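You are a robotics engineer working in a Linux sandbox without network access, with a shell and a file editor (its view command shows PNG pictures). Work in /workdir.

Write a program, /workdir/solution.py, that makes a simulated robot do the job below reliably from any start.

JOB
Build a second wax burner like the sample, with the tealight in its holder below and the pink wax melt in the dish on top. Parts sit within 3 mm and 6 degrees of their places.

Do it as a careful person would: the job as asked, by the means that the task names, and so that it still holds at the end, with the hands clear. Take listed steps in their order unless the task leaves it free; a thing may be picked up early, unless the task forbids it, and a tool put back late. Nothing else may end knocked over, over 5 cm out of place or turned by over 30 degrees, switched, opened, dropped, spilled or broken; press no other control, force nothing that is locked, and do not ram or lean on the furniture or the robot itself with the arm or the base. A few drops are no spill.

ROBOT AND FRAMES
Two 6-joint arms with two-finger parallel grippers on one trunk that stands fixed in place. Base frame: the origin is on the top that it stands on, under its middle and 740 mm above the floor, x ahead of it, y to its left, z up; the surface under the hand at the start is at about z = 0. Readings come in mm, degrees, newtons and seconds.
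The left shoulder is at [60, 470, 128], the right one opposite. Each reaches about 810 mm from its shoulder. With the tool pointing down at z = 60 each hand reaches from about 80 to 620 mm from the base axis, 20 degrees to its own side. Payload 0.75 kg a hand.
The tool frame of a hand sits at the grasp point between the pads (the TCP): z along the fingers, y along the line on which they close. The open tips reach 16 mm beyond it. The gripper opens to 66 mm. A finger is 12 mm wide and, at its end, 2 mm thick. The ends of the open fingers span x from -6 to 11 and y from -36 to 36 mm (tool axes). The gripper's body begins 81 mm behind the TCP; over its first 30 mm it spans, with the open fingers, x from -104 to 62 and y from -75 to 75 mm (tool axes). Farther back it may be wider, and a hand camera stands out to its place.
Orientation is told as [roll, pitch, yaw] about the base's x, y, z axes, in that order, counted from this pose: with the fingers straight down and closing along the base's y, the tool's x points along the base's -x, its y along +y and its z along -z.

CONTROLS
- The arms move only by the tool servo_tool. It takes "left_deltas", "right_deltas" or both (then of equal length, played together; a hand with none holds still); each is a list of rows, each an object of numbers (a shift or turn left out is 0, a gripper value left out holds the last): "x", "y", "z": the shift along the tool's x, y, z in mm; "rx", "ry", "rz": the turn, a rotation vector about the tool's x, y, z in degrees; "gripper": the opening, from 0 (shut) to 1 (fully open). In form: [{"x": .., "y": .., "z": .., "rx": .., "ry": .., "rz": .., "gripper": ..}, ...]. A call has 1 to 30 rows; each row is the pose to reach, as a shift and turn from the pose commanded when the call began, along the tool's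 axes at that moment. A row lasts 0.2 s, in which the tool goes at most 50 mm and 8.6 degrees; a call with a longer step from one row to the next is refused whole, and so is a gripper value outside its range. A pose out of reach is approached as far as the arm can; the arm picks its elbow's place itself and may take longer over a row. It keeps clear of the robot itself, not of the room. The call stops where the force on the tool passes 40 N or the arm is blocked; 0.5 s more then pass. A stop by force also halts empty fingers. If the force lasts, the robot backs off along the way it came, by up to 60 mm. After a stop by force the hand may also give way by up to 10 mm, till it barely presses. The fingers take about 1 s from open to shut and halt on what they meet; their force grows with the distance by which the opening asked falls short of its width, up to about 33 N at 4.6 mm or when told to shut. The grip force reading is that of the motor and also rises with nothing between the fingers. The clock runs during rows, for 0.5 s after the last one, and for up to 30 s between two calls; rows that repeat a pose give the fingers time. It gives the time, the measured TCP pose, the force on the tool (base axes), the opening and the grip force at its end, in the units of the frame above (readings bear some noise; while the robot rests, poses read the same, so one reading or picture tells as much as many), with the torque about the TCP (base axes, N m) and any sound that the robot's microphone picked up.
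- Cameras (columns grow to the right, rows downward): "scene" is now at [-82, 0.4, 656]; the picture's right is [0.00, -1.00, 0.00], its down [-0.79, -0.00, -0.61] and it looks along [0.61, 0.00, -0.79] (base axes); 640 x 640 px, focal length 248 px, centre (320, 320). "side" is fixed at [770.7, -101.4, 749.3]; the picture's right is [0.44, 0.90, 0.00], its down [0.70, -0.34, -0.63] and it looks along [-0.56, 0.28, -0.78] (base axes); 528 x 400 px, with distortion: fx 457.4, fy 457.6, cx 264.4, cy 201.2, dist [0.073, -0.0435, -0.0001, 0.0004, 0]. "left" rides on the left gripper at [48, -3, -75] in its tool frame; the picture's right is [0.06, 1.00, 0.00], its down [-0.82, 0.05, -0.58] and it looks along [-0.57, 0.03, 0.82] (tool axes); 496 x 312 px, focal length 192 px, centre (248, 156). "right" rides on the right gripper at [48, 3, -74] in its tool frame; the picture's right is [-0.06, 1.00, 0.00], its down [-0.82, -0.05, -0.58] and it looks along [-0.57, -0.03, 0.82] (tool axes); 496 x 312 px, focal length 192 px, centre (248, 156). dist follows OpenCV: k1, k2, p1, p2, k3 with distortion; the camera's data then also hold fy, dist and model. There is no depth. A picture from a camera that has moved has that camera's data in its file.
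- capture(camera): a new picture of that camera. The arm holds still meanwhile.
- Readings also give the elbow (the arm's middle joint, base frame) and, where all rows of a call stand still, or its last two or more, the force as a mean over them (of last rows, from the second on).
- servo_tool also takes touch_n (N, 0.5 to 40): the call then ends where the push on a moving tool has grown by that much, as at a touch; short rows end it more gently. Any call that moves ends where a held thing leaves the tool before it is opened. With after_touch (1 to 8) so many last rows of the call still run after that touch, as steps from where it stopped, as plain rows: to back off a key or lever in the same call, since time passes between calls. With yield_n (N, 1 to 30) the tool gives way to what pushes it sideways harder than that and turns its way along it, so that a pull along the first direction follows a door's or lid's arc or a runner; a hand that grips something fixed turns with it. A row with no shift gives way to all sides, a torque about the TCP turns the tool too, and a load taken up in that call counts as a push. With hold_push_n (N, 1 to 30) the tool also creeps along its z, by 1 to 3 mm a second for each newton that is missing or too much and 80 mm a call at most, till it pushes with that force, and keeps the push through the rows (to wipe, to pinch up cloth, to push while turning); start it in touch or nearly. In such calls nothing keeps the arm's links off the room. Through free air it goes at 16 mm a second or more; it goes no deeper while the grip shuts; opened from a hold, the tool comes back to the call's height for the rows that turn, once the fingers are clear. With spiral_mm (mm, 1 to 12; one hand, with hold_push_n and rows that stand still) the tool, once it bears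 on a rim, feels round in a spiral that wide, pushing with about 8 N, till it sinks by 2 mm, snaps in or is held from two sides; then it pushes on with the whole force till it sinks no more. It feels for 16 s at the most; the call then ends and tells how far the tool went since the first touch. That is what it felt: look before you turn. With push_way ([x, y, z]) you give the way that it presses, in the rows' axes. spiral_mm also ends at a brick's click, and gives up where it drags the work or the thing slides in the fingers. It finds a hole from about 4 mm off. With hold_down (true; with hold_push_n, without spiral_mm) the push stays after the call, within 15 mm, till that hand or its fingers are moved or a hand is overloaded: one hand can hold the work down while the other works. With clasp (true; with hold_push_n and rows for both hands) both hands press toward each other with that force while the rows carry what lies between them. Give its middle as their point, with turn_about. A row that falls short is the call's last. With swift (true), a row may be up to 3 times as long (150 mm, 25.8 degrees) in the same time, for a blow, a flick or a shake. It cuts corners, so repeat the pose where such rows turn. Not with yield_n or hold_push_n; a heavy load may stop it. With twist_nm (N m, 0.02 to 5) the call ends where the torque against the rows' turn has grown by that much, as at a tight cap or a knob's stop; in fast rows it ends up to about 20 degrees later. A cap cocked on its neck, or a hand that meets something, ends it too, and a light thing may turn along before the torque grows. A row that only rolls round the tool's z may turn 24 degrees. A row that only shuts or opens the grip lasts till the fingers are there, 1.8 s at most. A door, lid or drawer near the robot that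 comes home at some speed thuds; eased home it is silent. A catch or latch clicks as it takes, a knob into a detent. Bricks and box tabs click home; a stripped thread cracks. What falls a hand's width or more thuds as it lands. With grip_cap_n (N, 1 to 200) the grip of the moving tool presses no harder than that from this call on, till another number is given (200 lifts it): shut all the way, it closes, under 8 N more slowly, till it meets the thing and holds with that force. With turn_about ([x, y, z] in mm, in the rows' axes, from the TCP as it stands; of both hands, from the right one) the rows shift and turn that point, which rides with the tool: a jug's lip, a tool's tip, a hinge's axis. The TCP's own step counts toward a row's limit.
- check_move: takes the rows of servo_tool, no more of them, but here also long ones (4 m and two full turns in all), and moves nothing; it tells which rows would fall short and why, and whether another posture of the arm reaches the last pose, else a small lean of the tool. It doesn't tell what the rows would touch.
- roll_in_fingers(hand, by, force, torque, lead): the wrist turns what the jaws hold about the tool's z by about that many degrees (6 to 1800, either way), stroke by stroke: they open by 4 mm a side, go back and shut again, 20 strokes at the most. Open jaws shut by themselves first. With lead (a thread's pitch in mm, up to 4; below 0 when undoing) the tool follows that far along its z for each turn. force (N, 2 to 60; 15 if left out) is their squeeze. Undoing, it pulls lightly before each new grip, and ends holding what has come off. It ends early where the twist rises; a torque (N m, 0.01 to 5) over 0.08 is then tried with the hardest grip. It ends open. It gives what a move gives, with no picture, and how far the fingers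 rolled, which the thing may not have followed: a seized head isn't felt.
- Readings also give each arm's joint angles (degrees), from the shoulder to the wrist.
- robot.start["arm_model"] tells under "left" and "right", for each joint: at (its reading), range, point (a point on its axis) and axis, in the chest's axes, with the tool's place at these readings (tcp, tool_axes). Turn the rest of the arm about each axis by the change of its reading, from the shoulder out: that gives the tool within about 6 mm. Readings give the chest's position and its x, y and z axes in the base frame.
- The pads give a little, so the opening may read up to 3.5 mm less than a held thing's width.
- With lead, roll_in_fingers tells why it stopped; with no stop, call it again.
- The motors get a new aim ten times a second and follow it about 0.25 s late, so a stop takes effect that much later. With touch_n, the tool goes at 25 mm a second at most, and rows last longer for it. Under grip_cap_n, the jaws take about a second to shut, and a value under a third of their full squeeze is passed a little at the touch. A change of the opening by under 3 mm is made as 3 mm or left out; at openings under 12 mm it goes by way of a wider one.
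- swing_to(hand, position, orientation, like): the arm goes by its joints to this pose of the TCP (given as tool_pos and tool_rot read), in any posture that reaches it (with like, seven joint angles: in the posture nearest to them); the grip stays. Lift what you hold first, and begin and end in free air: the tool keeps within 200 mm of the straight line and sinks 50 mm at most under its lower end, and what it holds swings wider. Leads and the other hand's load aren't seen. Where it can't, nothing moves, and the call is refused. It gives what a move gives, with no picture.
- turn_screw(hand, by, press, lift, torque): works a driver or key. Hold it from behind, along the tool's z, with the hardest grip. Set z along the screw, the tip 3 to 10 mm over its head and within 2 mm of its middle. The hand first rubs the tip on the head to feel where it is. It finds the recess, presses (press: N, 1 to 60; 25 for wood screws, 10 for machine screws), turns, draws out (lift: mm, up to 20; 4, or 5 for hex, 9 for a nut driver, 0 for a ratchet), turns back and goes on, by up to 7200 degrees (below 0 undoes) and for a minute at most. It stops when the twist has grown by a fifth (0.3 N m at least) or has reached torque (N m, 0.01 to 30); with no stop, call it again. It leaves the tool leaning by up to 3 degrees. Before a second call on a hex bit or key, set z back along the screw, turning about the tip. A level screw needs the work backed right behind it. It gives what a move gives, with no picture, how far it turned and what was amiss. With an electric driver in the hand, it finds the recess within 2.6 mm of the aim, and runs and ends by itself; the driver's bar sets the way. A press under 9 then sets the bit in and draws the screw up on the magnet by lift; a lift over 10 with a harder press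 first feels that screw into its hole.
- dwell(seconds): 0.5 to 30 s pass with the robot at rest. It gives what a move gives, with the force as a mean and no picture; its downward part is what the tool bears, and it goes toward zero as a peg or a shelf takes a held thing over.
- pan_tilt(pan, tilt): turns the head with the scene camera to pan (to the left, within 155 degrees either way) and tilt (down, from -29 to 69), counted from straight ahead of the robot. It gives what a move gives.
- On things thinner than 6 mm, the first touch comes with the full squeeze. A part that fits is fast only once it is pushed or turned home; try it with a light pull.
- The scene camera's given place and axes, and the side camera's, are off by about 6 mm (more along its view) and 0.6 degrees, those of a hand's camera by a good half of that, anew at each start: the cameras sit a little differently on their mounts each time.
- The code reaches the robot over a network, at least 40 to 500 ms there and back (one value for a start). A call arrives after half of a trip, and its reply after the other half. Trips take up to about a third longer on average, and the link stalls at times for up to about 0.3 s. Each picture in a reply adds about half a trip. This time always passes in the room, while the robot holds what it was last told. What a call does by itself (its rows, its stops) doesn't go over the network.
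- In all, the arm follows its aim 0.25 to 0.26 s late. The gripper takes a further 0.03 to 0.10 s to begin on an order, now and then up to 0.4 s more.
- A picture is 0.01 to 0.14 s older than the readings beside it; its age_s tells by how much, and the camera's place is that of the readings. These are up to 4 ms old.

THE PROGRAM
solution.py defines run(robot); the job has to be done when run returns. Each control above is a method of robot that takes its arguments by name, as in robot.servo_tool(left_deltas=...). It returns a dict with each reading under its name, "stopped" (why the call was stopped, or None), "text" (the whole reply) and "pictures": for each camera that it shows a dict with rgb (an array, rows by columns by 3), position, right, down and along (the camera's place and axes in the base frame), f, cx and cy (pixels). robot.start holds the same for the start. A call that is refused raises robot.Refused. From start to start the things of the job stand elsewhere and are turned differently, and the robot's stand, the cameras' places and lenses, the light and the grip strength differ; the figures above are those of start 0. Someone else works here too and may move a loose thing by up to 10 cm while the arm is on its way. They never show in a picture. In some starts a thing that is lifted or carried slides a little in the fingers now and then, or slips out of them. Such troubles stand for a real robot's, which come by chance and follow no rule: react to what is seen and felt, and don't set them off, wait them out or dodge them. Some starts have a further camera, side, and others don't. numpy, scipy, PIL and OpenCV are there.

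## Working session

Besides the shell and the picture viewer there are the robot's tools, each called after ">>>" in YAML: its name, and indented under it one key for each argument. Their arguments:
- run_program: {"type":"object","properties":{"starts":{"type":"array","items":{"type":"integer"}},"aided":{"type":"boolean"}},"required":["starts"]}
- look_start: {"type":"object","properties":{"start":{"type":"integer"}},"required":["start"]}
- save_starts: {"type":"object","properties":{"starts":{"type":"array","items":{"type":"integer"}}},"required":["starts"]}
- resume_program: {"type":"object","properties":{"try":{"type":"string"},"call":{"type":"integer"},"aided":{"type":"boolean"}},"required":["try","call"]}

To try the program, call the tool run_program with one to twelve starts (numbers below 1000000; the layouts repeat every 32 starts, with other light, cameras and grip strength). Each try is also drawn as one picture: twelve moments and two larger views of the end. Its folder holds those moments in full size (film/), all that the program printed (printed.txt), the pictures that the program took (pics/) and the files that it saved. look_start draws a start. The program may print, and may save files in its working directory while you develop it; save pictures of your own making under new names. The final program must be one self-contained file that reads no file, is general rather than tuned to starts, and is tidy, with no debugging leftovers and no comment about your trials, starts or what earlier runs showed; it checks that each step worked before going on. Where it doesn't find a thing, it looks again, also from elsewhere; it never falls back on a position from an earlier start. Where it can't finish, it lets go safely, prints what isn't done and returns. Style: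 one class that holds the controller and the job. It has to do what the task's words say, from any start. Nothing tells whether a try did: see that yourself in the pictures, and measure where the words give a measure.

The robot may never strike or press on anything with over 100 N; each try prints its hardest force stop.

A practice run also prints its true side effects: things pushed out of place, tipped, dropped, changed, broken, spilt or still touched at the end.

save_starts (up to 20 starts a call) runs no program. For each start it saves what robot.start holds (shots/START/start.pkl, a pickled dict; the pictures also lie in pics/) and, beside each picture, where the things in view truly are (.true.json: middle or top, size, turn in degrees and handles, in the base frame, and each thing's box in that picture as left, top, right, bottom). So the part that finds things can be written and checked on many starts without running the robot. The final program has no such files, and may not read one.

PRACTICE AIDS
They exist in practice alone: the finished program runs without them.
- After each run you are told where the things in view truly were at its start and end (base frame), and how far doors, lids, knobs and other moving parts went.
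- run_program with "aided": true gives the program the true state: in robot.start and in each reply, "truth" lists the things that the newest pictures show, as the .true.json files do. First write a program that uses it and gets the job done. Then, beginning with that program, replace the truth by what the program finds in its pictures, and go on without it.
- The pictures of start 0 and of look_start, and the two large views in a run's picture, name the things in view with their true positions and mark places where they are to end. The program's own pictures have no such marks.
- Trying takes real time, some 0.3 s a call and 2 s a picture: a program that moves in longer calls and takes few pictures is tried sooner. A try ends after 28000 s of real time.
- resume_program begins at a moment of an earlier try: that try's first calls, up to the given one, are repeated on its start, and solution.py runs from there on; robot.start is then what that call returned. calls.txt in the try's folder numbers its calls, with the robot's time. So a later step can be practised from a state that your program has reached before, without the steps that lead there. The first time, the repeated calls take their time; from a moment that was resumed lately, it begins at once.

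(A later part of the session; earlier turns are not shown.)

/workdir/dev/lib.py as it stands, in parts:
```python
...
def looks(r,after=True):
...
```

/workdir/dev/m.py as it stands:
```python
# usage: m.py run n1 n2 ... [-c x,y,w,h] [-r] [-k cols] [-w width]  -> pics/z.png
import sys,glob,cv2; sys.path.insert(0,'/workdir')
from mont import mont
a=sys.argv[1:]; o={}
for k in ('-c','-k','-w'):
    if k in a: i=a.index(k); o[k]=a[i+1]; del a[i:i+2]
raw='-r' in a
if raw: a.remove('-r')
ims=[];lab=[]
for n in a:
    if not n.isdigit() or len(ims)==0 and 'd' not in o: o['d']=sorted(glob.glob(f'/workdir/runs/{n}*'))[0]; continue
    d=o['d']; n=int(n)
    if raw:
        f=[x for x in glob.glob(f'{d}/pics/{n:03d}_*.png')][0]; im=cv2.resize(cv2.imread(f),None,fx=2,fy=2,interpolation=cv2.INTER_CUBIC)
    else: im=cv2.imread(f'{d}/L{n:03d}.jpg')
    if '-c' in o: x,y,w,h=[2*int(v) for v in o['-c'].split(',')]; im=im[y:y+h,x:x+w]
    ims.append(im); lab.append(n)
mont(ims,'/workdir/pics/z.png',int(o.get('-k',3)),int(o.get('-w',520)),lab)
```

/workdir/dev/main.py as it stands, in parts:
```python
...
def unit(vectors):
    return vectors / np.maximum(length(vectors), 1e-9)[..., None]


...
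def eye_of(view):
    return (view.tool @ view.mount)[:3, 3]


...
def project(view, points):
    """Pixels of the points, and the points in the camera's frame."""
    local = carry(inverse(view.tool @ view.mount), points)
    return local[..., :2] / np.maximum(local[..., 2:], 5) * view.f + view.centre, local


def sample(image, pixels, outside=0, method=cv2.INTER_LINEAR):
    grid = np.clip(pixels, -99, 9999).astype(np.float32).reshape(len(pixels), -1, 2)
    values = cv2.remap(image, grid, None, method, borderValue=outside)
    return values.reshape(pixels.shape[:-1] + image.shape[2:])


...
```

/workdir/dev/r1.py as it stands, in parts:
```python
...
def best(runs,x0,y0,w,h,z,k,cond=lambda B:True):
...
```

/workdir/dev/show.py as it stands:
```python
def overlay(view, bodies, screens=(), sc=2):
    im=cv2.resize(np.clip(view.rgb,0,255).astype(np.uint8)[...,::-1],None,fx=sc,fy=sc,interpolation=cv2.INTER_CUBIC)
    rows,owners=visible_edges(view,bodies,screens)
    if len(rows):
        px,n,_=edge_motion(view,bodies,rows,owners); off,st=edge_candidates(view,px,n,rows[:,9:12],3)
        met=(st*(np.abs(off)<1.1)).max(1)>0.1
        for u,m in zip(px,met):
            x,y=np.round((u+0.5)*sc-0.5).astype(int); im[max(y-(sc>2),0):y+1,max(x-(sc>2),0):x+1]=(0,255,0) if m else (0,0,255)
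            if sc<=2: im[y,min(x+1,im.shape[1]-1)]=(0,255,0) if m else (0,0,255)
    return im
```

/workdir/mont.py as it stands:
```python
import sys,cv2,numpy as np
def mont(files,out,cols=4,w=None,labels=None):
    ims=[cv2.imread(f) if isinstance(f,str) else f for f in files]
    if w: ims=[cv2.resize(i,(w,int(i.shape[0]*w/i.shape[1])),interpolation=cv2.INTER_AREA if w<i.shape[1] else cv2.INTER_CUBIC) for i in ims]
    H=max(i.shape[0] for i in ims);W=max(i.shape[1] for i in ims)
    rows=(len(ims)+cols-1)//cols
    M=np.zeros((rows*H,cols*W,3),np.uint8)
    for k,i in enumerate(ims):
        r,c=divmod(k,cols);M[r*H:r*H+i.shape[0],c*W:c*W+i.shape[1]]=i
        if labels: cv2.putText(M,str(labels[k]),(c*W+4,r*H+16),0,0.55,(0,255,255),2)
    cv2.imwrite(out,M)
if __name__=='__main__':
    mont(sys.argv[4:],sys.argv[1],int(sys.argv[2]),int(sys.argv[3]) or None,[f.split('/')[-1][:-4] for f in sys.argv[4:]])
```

>>> run_program:
  starts: [0,1,3,8]
  aided: true

```text
start 0: the program ran to its end; ended at 128 s after 69 calls; force stops 0; side effects: none; picture: runs/014_start0/film.png
truly, at the start (base frame, mm): burner base middle [368.0, 184.0, 18.0], turned 86.0 degrees; brass leg middle [448.0, 291.0, 65.0], turned 86.0 degrees; brass leg middle [398.0, 294.0, 65.0], turned 86.0 degrees; brass leg middle [348.0, 297.0, 65.0], turned 86.0 degrees; tealight holder middle [465.0, 120.0, 18.0], turned 86.0 degrees; white tealight middle [377.0, -91.0, 21.0], turned 53.0 degrees; burner ring middle [363.0, 42.0, 23.0], turned 86.0 degrees; melt dish middle [251.0, -108.0, 13.0], turned -75.0 degrees; pink wax melt middle [452.0, -67.0, 18.0], turned -41.0 degrees; sample burner middle [380.0, 412.0, 70.0], turned 86.0 degrees; teal kit board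 middle [406.0, 182.0, 15.0], turned 86.0 degrees
truly, at the end (base frame, mm): burner base middle [368.0, 184.0, 18.0], turned 86.0 degrees; brass leg middle [419.0, 253.0, 61.0], turned 78.0 degrees; brass leg middle [398.0, 286.0, 77.0], turned 85.0 degrees; brass leg middle [63.0, 132.0, 7.0], turned -2.0 degrees; tealight holder middle [465.0, 120.0, 18.0], turned 86.0 degrees; white tealight middle [377.0, -91.0, 21.0], turned 53.0 degrees; burner ring middle [362.0, 41.0, 23.0], turned 89.0 degrees; melt dish middle [251.0, -108.0, 13.0], turned -75.0 degrees; pink wax melt middle [452.0, -67.0, 18.0], turned -41.0 degrees; sample burner middle [380.0, 412.0, 70.0], turned 86.0 degrees; purple t-shirt middle [334.0, -502.0, 33.0], its own corners (two of the hem, then the upper outer ends) [[361.0, -458.0, 35.0], [370.0, -481.0, 1.0], [328.0, -542.0, 1.0], [310.0, -385.0, 11.0]], the middle of its top edge [272.0, -495.0, 2.0], 18% lying open; teal kit board middle [406.0, 182.0, 15.0], turned 86.0 degrees; red tape gun middle [196.0, 729.0, 29.0], turned 100.0 degrees
[27]drop 0.97 [ 5.2 81.7 40.1] [([-74.0, 339.0, 7.0], 90)] | [46]drop 0.07 [103.2  15.8  43.5] [([103.0, 15.0, 77.0], 0), ([-74.0, 339.0, 7.0], 90)] | [65]drop 0.53 [72.3 -7.3 39.3] [([72.0, -8.0, 61.0], 0), ([103.0, 15.0, 77.0], 0), ([-74.0, 339.0, 7.0], 90)]

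start 1: the program ran to its end; ended at 139 s after 75 calls; force stops 0; side effects: none; picture: runs/014_start1/film.png
truly, at the start (base frame, mm): burner base middle [365.0, 172.0, 18.0], turned 81.0 degrees; brass leg middle [455.0, 270.0, 65.0], turned 81.0 degrees; brass leg middle [406.0, 278.0, 65.0], turned 81.0 degrees; brass leg middle [356.0, 287.0, 65.0], turned 81.0 degrees; tealight holder middle [454.0, 98.0, 18.0], turned 81.0 degrees; white tealight middle [451.0, -109.0, 21.0], turned -117.0 degrees; burner ring middle [345.0, 31.0, 23.0], turned 81.0 degrees; melt dish middle [270.0, -105.0, 22.0], turned -86.0 degrees; pink wax melt middle [388.0, -103.0, 18.0], turned -123.0 degrees; sample burner middle [399.0, 397.0, 70.0], turned 81.0 degrees; teal kit board middle [402.0, 166.0, 15.0], turned 81.0 degrees
truly, at the end (base frame, mm): burner base middle [367.0, 173.0, 18.0], turned 81.0 degrees; brass leg middle [392.0, 200.0, 33.0], turned 142.0 degrees; brass leg middle [401.0, 253.0, 61.0], turned 81.0 degrees; brass leg middle [228.0, 203.0, 7.0], turned 35.0 degrees; tealight holder middle [454.0, 98.0, 18.0], turned 81.0 degrees; white tealight middle [451.0, -109.0, 21.0], turned -117.0 degrees; burner ring middle [345.0, 31.0, 23.0], turned 81.0 degrees; melt dish middle [270.0, -105.0, 22.0], turned -86.0 degrees; pink wax melt middle [388.0, -103.0, 18.0], turned -123.0 degrees; purple t-shirt middle [334.0, -502.0, 33.0], its own corners (two of the hem, then the upper outer ends) [[361.0, -458.0, 35.0], [370.0, -481.0, 1.0], [328.0, -542.0, 1.0], [310.0, -385.0, 11.0]], the middle of its top edge [272.0, -495.0, 2.0], 18% lying open; sample burner middle [399.0, 397.0, 70.0], turned 81.0 degrees; red tape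 gun middle [196.0, 729.0, 29.0], turned 100.0 degrees; teal kit board middle [402.0, 166.0, 15.0], turned 81.0 degrees
[28]drop 0.69 [37.4 76.2 42.5] [([9.0, 178.0, 7.0], 90)] | [49]drop 0.19 [85.2 16.  43.2] [([86.0, 15.0, 61.0], 0), ([9.0, 178.0, 7.0], 90)] | [69]drop 0.84 [47.8  7.8 41.4] [([32.0, 15.0, 33.0], 90), ([86.0, 15.0, 61.0], 0), ([9.0, 178.0, 7.0], 90)]

start 3: the program ran to its end; ended at 122 s after 63 calls; force stops 0; side effects: none; picture: runs/014_start3/film.png
truly, at the start (base frame, mm): burner base middle [348.0, 211.0, 18.0], turned 85.0 degrees; brass leg middle [431.0, 316.0, 65.0], turned 85.0 degrees; brass leg middle [382.0, 321.0, 65.0], turned 85.0 degrees; brass leg middle [332.0, 325.0, 65.0], turned 85.0 degrees; tealight holder middle [443.0, 144.0, 18.0], turned 85.0 degrees; white tealight middle [449.0, -94.0, 21.0], turned 57.0 degrees; burner ring middle [338.0, 70.0, 23.0], turned 85.0 degrees; melt dish middle [286.0, -65.0, 22.0], turned 119.0 degrees; pink wax melt middle [481.0, 34.0, 16.0], turned -135.0 degrees; purple t-shirt middle [335.0, -502.0, 33.0], its own corners (two of the hem, then the upper outer ends) [[361.0, -458.0, 35.0], [370.0, -481.0, 1.0], [328.0, -542.0, 1.0], [310.0, -385.0, 11.0]], the middle of its top edge [272.0, -495.0, 2.0], 18% lying open; sample burner middle [368.0, 439.0, 70.0], turned 85.0 degrees; teal kit board middle [386.0, 208.0, 15.0], turned 85.0 degrees; red tape gun middle [196.0, 729.0, 29.0], turned 100.0 degrees
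truly, at the end (base frame, mm): burner base middle [348.0, 211.0, 18.0], turned 85.0 degrees; brass leg middle [409.0, 289.0, 61.0], turned 81.0 degrees; brass leg middle [369.0, 212.0, 74.0], turned 83.0 degrees; brass leg middle [325.0, 301.0, 61.0], turned 105.0 degrees; tealight holder middle [443.0, 144.0, 18.0], turned 85.0 degrees; white tealight middle [449.0, -94.0, 21.0], turned 57.0 degrees; burner ring middle [338.0, 70.0, 23.0], turned 85.0 degrees; melt dish middle [286.0, -65.0, 22.0], turned 119.0 degrees; pink wax melt middle [481.0, 34.0, 16.0], turned -135.0 degrees; sample burner middle [368.0, 439.0, 70.0], turned 85.0 degrees; purple t-shirt middle [335.0, -502.0, 33.0], its own corners (two of the hem, then the upper outer ends) [[361.0, -458.0, 35.0], [370.0, -481.0, 1.0], [328.0, -542.0, 1.0], [310.0, -385.0, 11.0]], the middle of its top edge [272.0, -495.0, 2.0], 18% lying open; teal kit board middle [386.0, 208.0, 15.0], turned 85.0 degrees; red tape gun middle [196.0, 729.0, 29.0], turned 100.0 degrees
[27]drop 0.23 [86.9 70.  44.3] [([87.0, 69.0, 61.0], 0)] | [44]drop 0.75 [ 2.8 17.7 40. ] [([3.0, 17.0, 74.0], 0), ([87.0, 69.0, 61.0], 0)] | [61]drop 0.37 [ 83.7 -14.4  40.9] [([83.0, -16.0, 61.0], 0), ([3.0, 17.0, 74.0], 0), ([87.0, 69.0, 61.0], 0)]

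start 8: the program ran to its end; ended at 131 s after 69 calls; force stops 0; side effects: none; picture: runs/014_start8/film.png
truly, at the start (base frame, mm): burner base middle [387.0, 193.0, 18.0], turned 84.0 degrees; brass leg middle [470.0, 297.0, 65.0], turned 84.0 degrees; brass leg middle [421.0, 302.0, 65.0], turned 84.0 degrees; brass leg middle [371.0, 307.0, 65.0], turned 84.0 degrees; tealight holder middle [480.0, 125.0, 18.0], turned 84.0 degrees; white tealight middle [279.0, -39.0, 16.0], turned -24.0 degrees; burner ring middle [376.0, 51.0, 23.0], turned 84.0 degrees; melt dish middle [521.0, -62.0, 18.0], turned 80.0 degrees; pink wax melt middle [347.0, -101.0, 18.0], turned -172.0 degrees; sample burner middle [407.0, 420.0, 70.0], turned 84.0 degrees; teal kit board middle [425.0, 189.0, 15.0], turned 84.0 degrees
truly, at the end (base frame, mm): burner base middle [387.0, 192.0, 18.0], turned 84.0 degrees; brass leg middle [431.0, 251.0, 61.0], turned 75.0 degrees; brass leg middle [417.0, 279.0, 61.0], turned 84.0 degrees; brass leg middle [389.0, 163.0, 33.0], turned -124.0 degrees; tealight holder middle [480.0, 125.0, 18.0], turned 84.0 degrees; white tealight middle [279.0, -39.0, 16.0], turned -24.0 degrees; burner ring middle [376.0, 51.0, 23.0], turned 84.0 degrees; melt dish middle [521.0, -62.0, 18.0], turned 80.0 degrees; pink wax melt middle [347.0, -101.0, 18.0], turned -172.0 degrees; sample burner middle [407.0, 420.0, 70.0], turned 84.0 degrees; purple t-shirt middle [334.0, -502.0, 33.0], its own corners (two of the hem, then the upper outer ends) [[361.0, -458.0, 35.0], [370.0, -481.0, 1.0], [328.0, -542.0, 1.0], [310.0, -385.0, 11.0]], the middle of its top edge [272.0, -495.0, 2.0], 18% lying open; teal kit board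 middle [425.0, 189.0, 15.0], turned 84.0 degrees; red tape gun middle [196.0, 729.0, 29.0], turned 100.0 degrees
[28]drop 0.97 [ 3.  78.1 40.6] [([-30.0, 33.0, 33.0], 90)] | [47]drop 0.14 [90.9 17.4 42.7] [([89.0, 17.0, 61.0], 0), ([-30.0, 33.0, 33.0], 90)] | [65]drop 0.66 [62.8 -0.2 41.3] [([62.0, 1.0, 61.0], 0), ([89.0, 17.0, 61.0], 0), ([-30.0, 33.0, 33.0], 90)]
```

```bash
cd /workdir && for s in 0 1 8; do ls runs/014_start$s | grep ^L | tr -d 'L.jpg' | tr '\n' ' '; echo; done; python3 dev/m.py 014_start0 27 29 -r -k 2 -w 800 && cp pics/z.png pics/a.png; python3 dev/m.py 014_start8 28 30 -r -k 2 -w 800; python3 -c "
import cv2,numpy as np
cv2.imwrite('/workdir/pics/z.png',np.vstack([cv2.imread('/workdir/pics/a.png'),cv2.imread('/workdir/pics/z.png')]))"
```

```text
011 013 015 017 020 025 027 029 031 034 036 039 044 046 048 050 053 055 058 063 065 067 
011 013 015 017 021 026 028 030 032 036 039 042 047 049 051 053 057 059 062 067 069 071 073 
011 013 016 018 021 026 028 030 032 035 037 040 045 047 049 051 053 055 058 063 065 067 Traceback (most recent call last):
  File "/workdir/dev/m.py", line 14, in <module>
    f=[x for x in glob.glob(f'{d}/pics/{n:03d}_*.png')][0]; im=cv2.resize(cv2.imread(f),None,fx=2,fy=2,interpolation=cv2.INTER_CUBIC)
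      ~~~~~~~~~~~~~~~~~~~~~~~~~~~~~~~~~~~~~~~~~~~~~~~~~^^^
IndexError: list index out of range
Traceback (most recent call last):
  File "/workdir/dev/m.py", line 14, in <module>
    f=[x for x in glob.glob(f'{d}/pics/{n:03d}_*.png')][0]; im=cv2.resize(cv2.imread(f),None,fx=2,fy=2,interpolation=cv2.INTER_CUBIC)
      ~~~~~~~~~~~~~~~~~~~~~~~~~~~~~~~~~~~~~~~~~~~~~~~~~^^^
IndexError: list index out of range
[ WARN:0@0.006] global loadsave.cpp:275 findDecoder imread_('/workdir/pics/a.png'): can't open/read file: check file path/integrity
Traceback (most recent call last):
  File "<string>", line 3, in <module>
    cv2.imwrite('/workdir/pics/z.png',np.vstack([cv2.imread('/workdir/pics/a.png'),cv2.imread('/workdir/pics/z.png')]))
                                      ~~~~~~~~~^^^^^^^^^^^^^^^^^^^^^^^^^^^^^^^^^^^^^^^^^^^^^^^^^^^^^^^^^^^^^^^^^^^^^^^
ValueError: all the input arrays must have same number of dimensions, but the array at index 0 has 2 dimension(s) and the array at index 1 has 3 dimension(s)
```

```bash
cd /workdir && python3 dev/m.py 014_start0 27 29 46 014_start8 28 30 014_start1 30 -k 2 -w 800
```

```text
(no output)
```

View /workdir/pics/z.png

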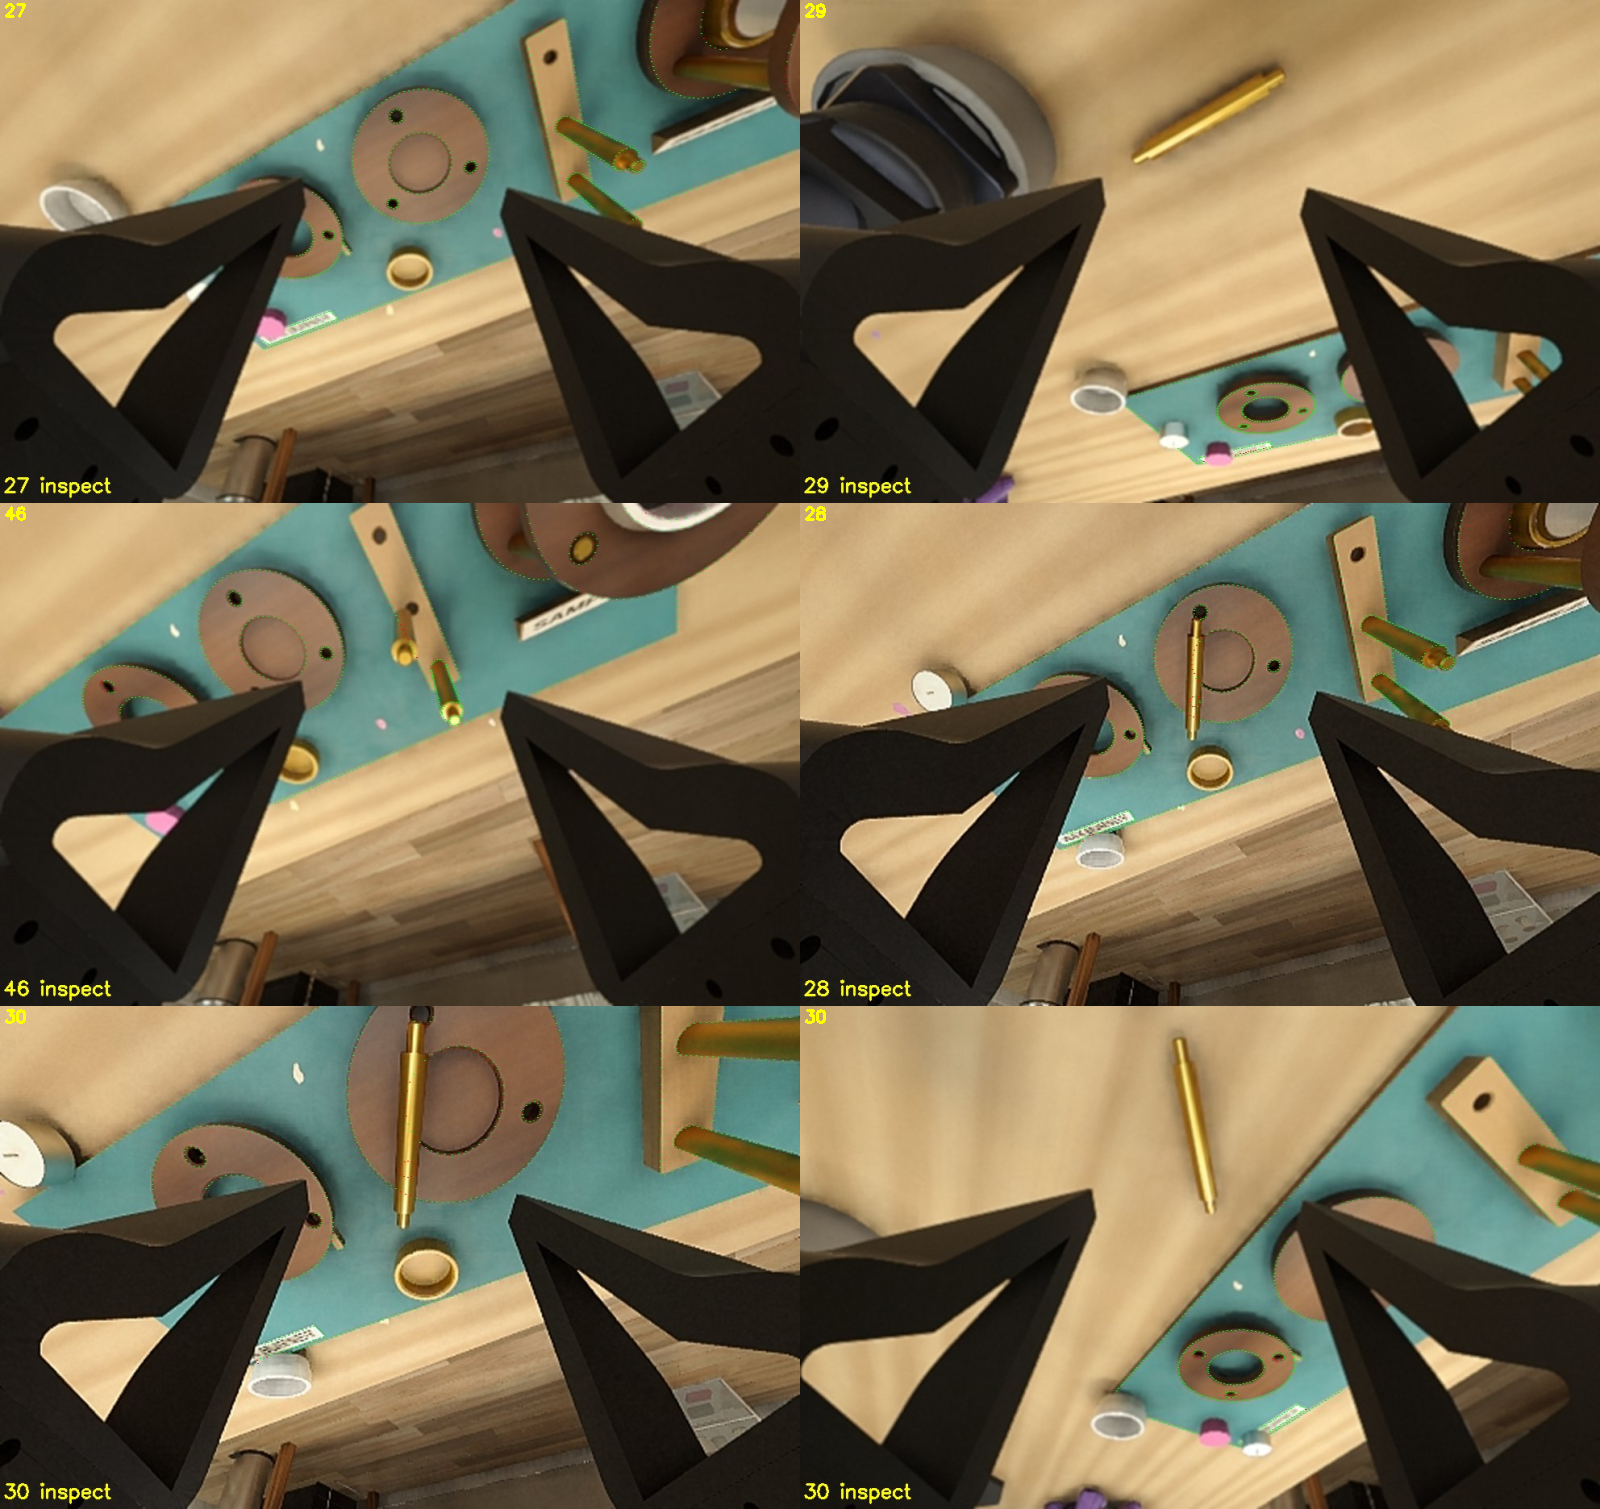

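```bash
cd /workdir/dev && cat > lg.py <<'E'
from lib import *
out=[]
for r,n,c in [('014_start0',29,(-74,339,6.5)),('014_start1',30,(9,178,6.5)),('014_start8',30,(-30,33,33.5)),('014_start1',71,(32,15,33.5)),('014_start1',73,(32,15,33.5))]:
    v,B=looks(r)[n]; c=np.array(c,float); best=None
    sat=np.log(v.rgb[...,1]+10)-np.log(v.rgb[...,2]+10)
    for a in np.radians(np.arange(0,180,.5)):
        d=np.array([np.cos(a),np.sin(a),0]); s=sample(sat,project(v,c+np.outer(np.arange(-45,46),d))[0]).mean()
        if best is None or s>best[0]: best=s,d
    d=best[1]; e=unit(np.cross(d,eye_of(v)-c))
    g=c+np.arange(-62,62,.1)[None,:,None]*d+np.arange(-11,11,.1)[:,None,None]*e
    im=sample(v.rgb,project(v,g)[0],method=cv2.INTER_CUBIC); im=np.clip(im,0,255).astype(np.uint8)[...,::-1].copy()
    for x in range(20,1240,50): im[:8,x]=255
    out.append(im)
cv2.imwrite('/workdir/pics/z.png',np.vstack(out))
E
python3 lg.py
```

```text
(no output)
```

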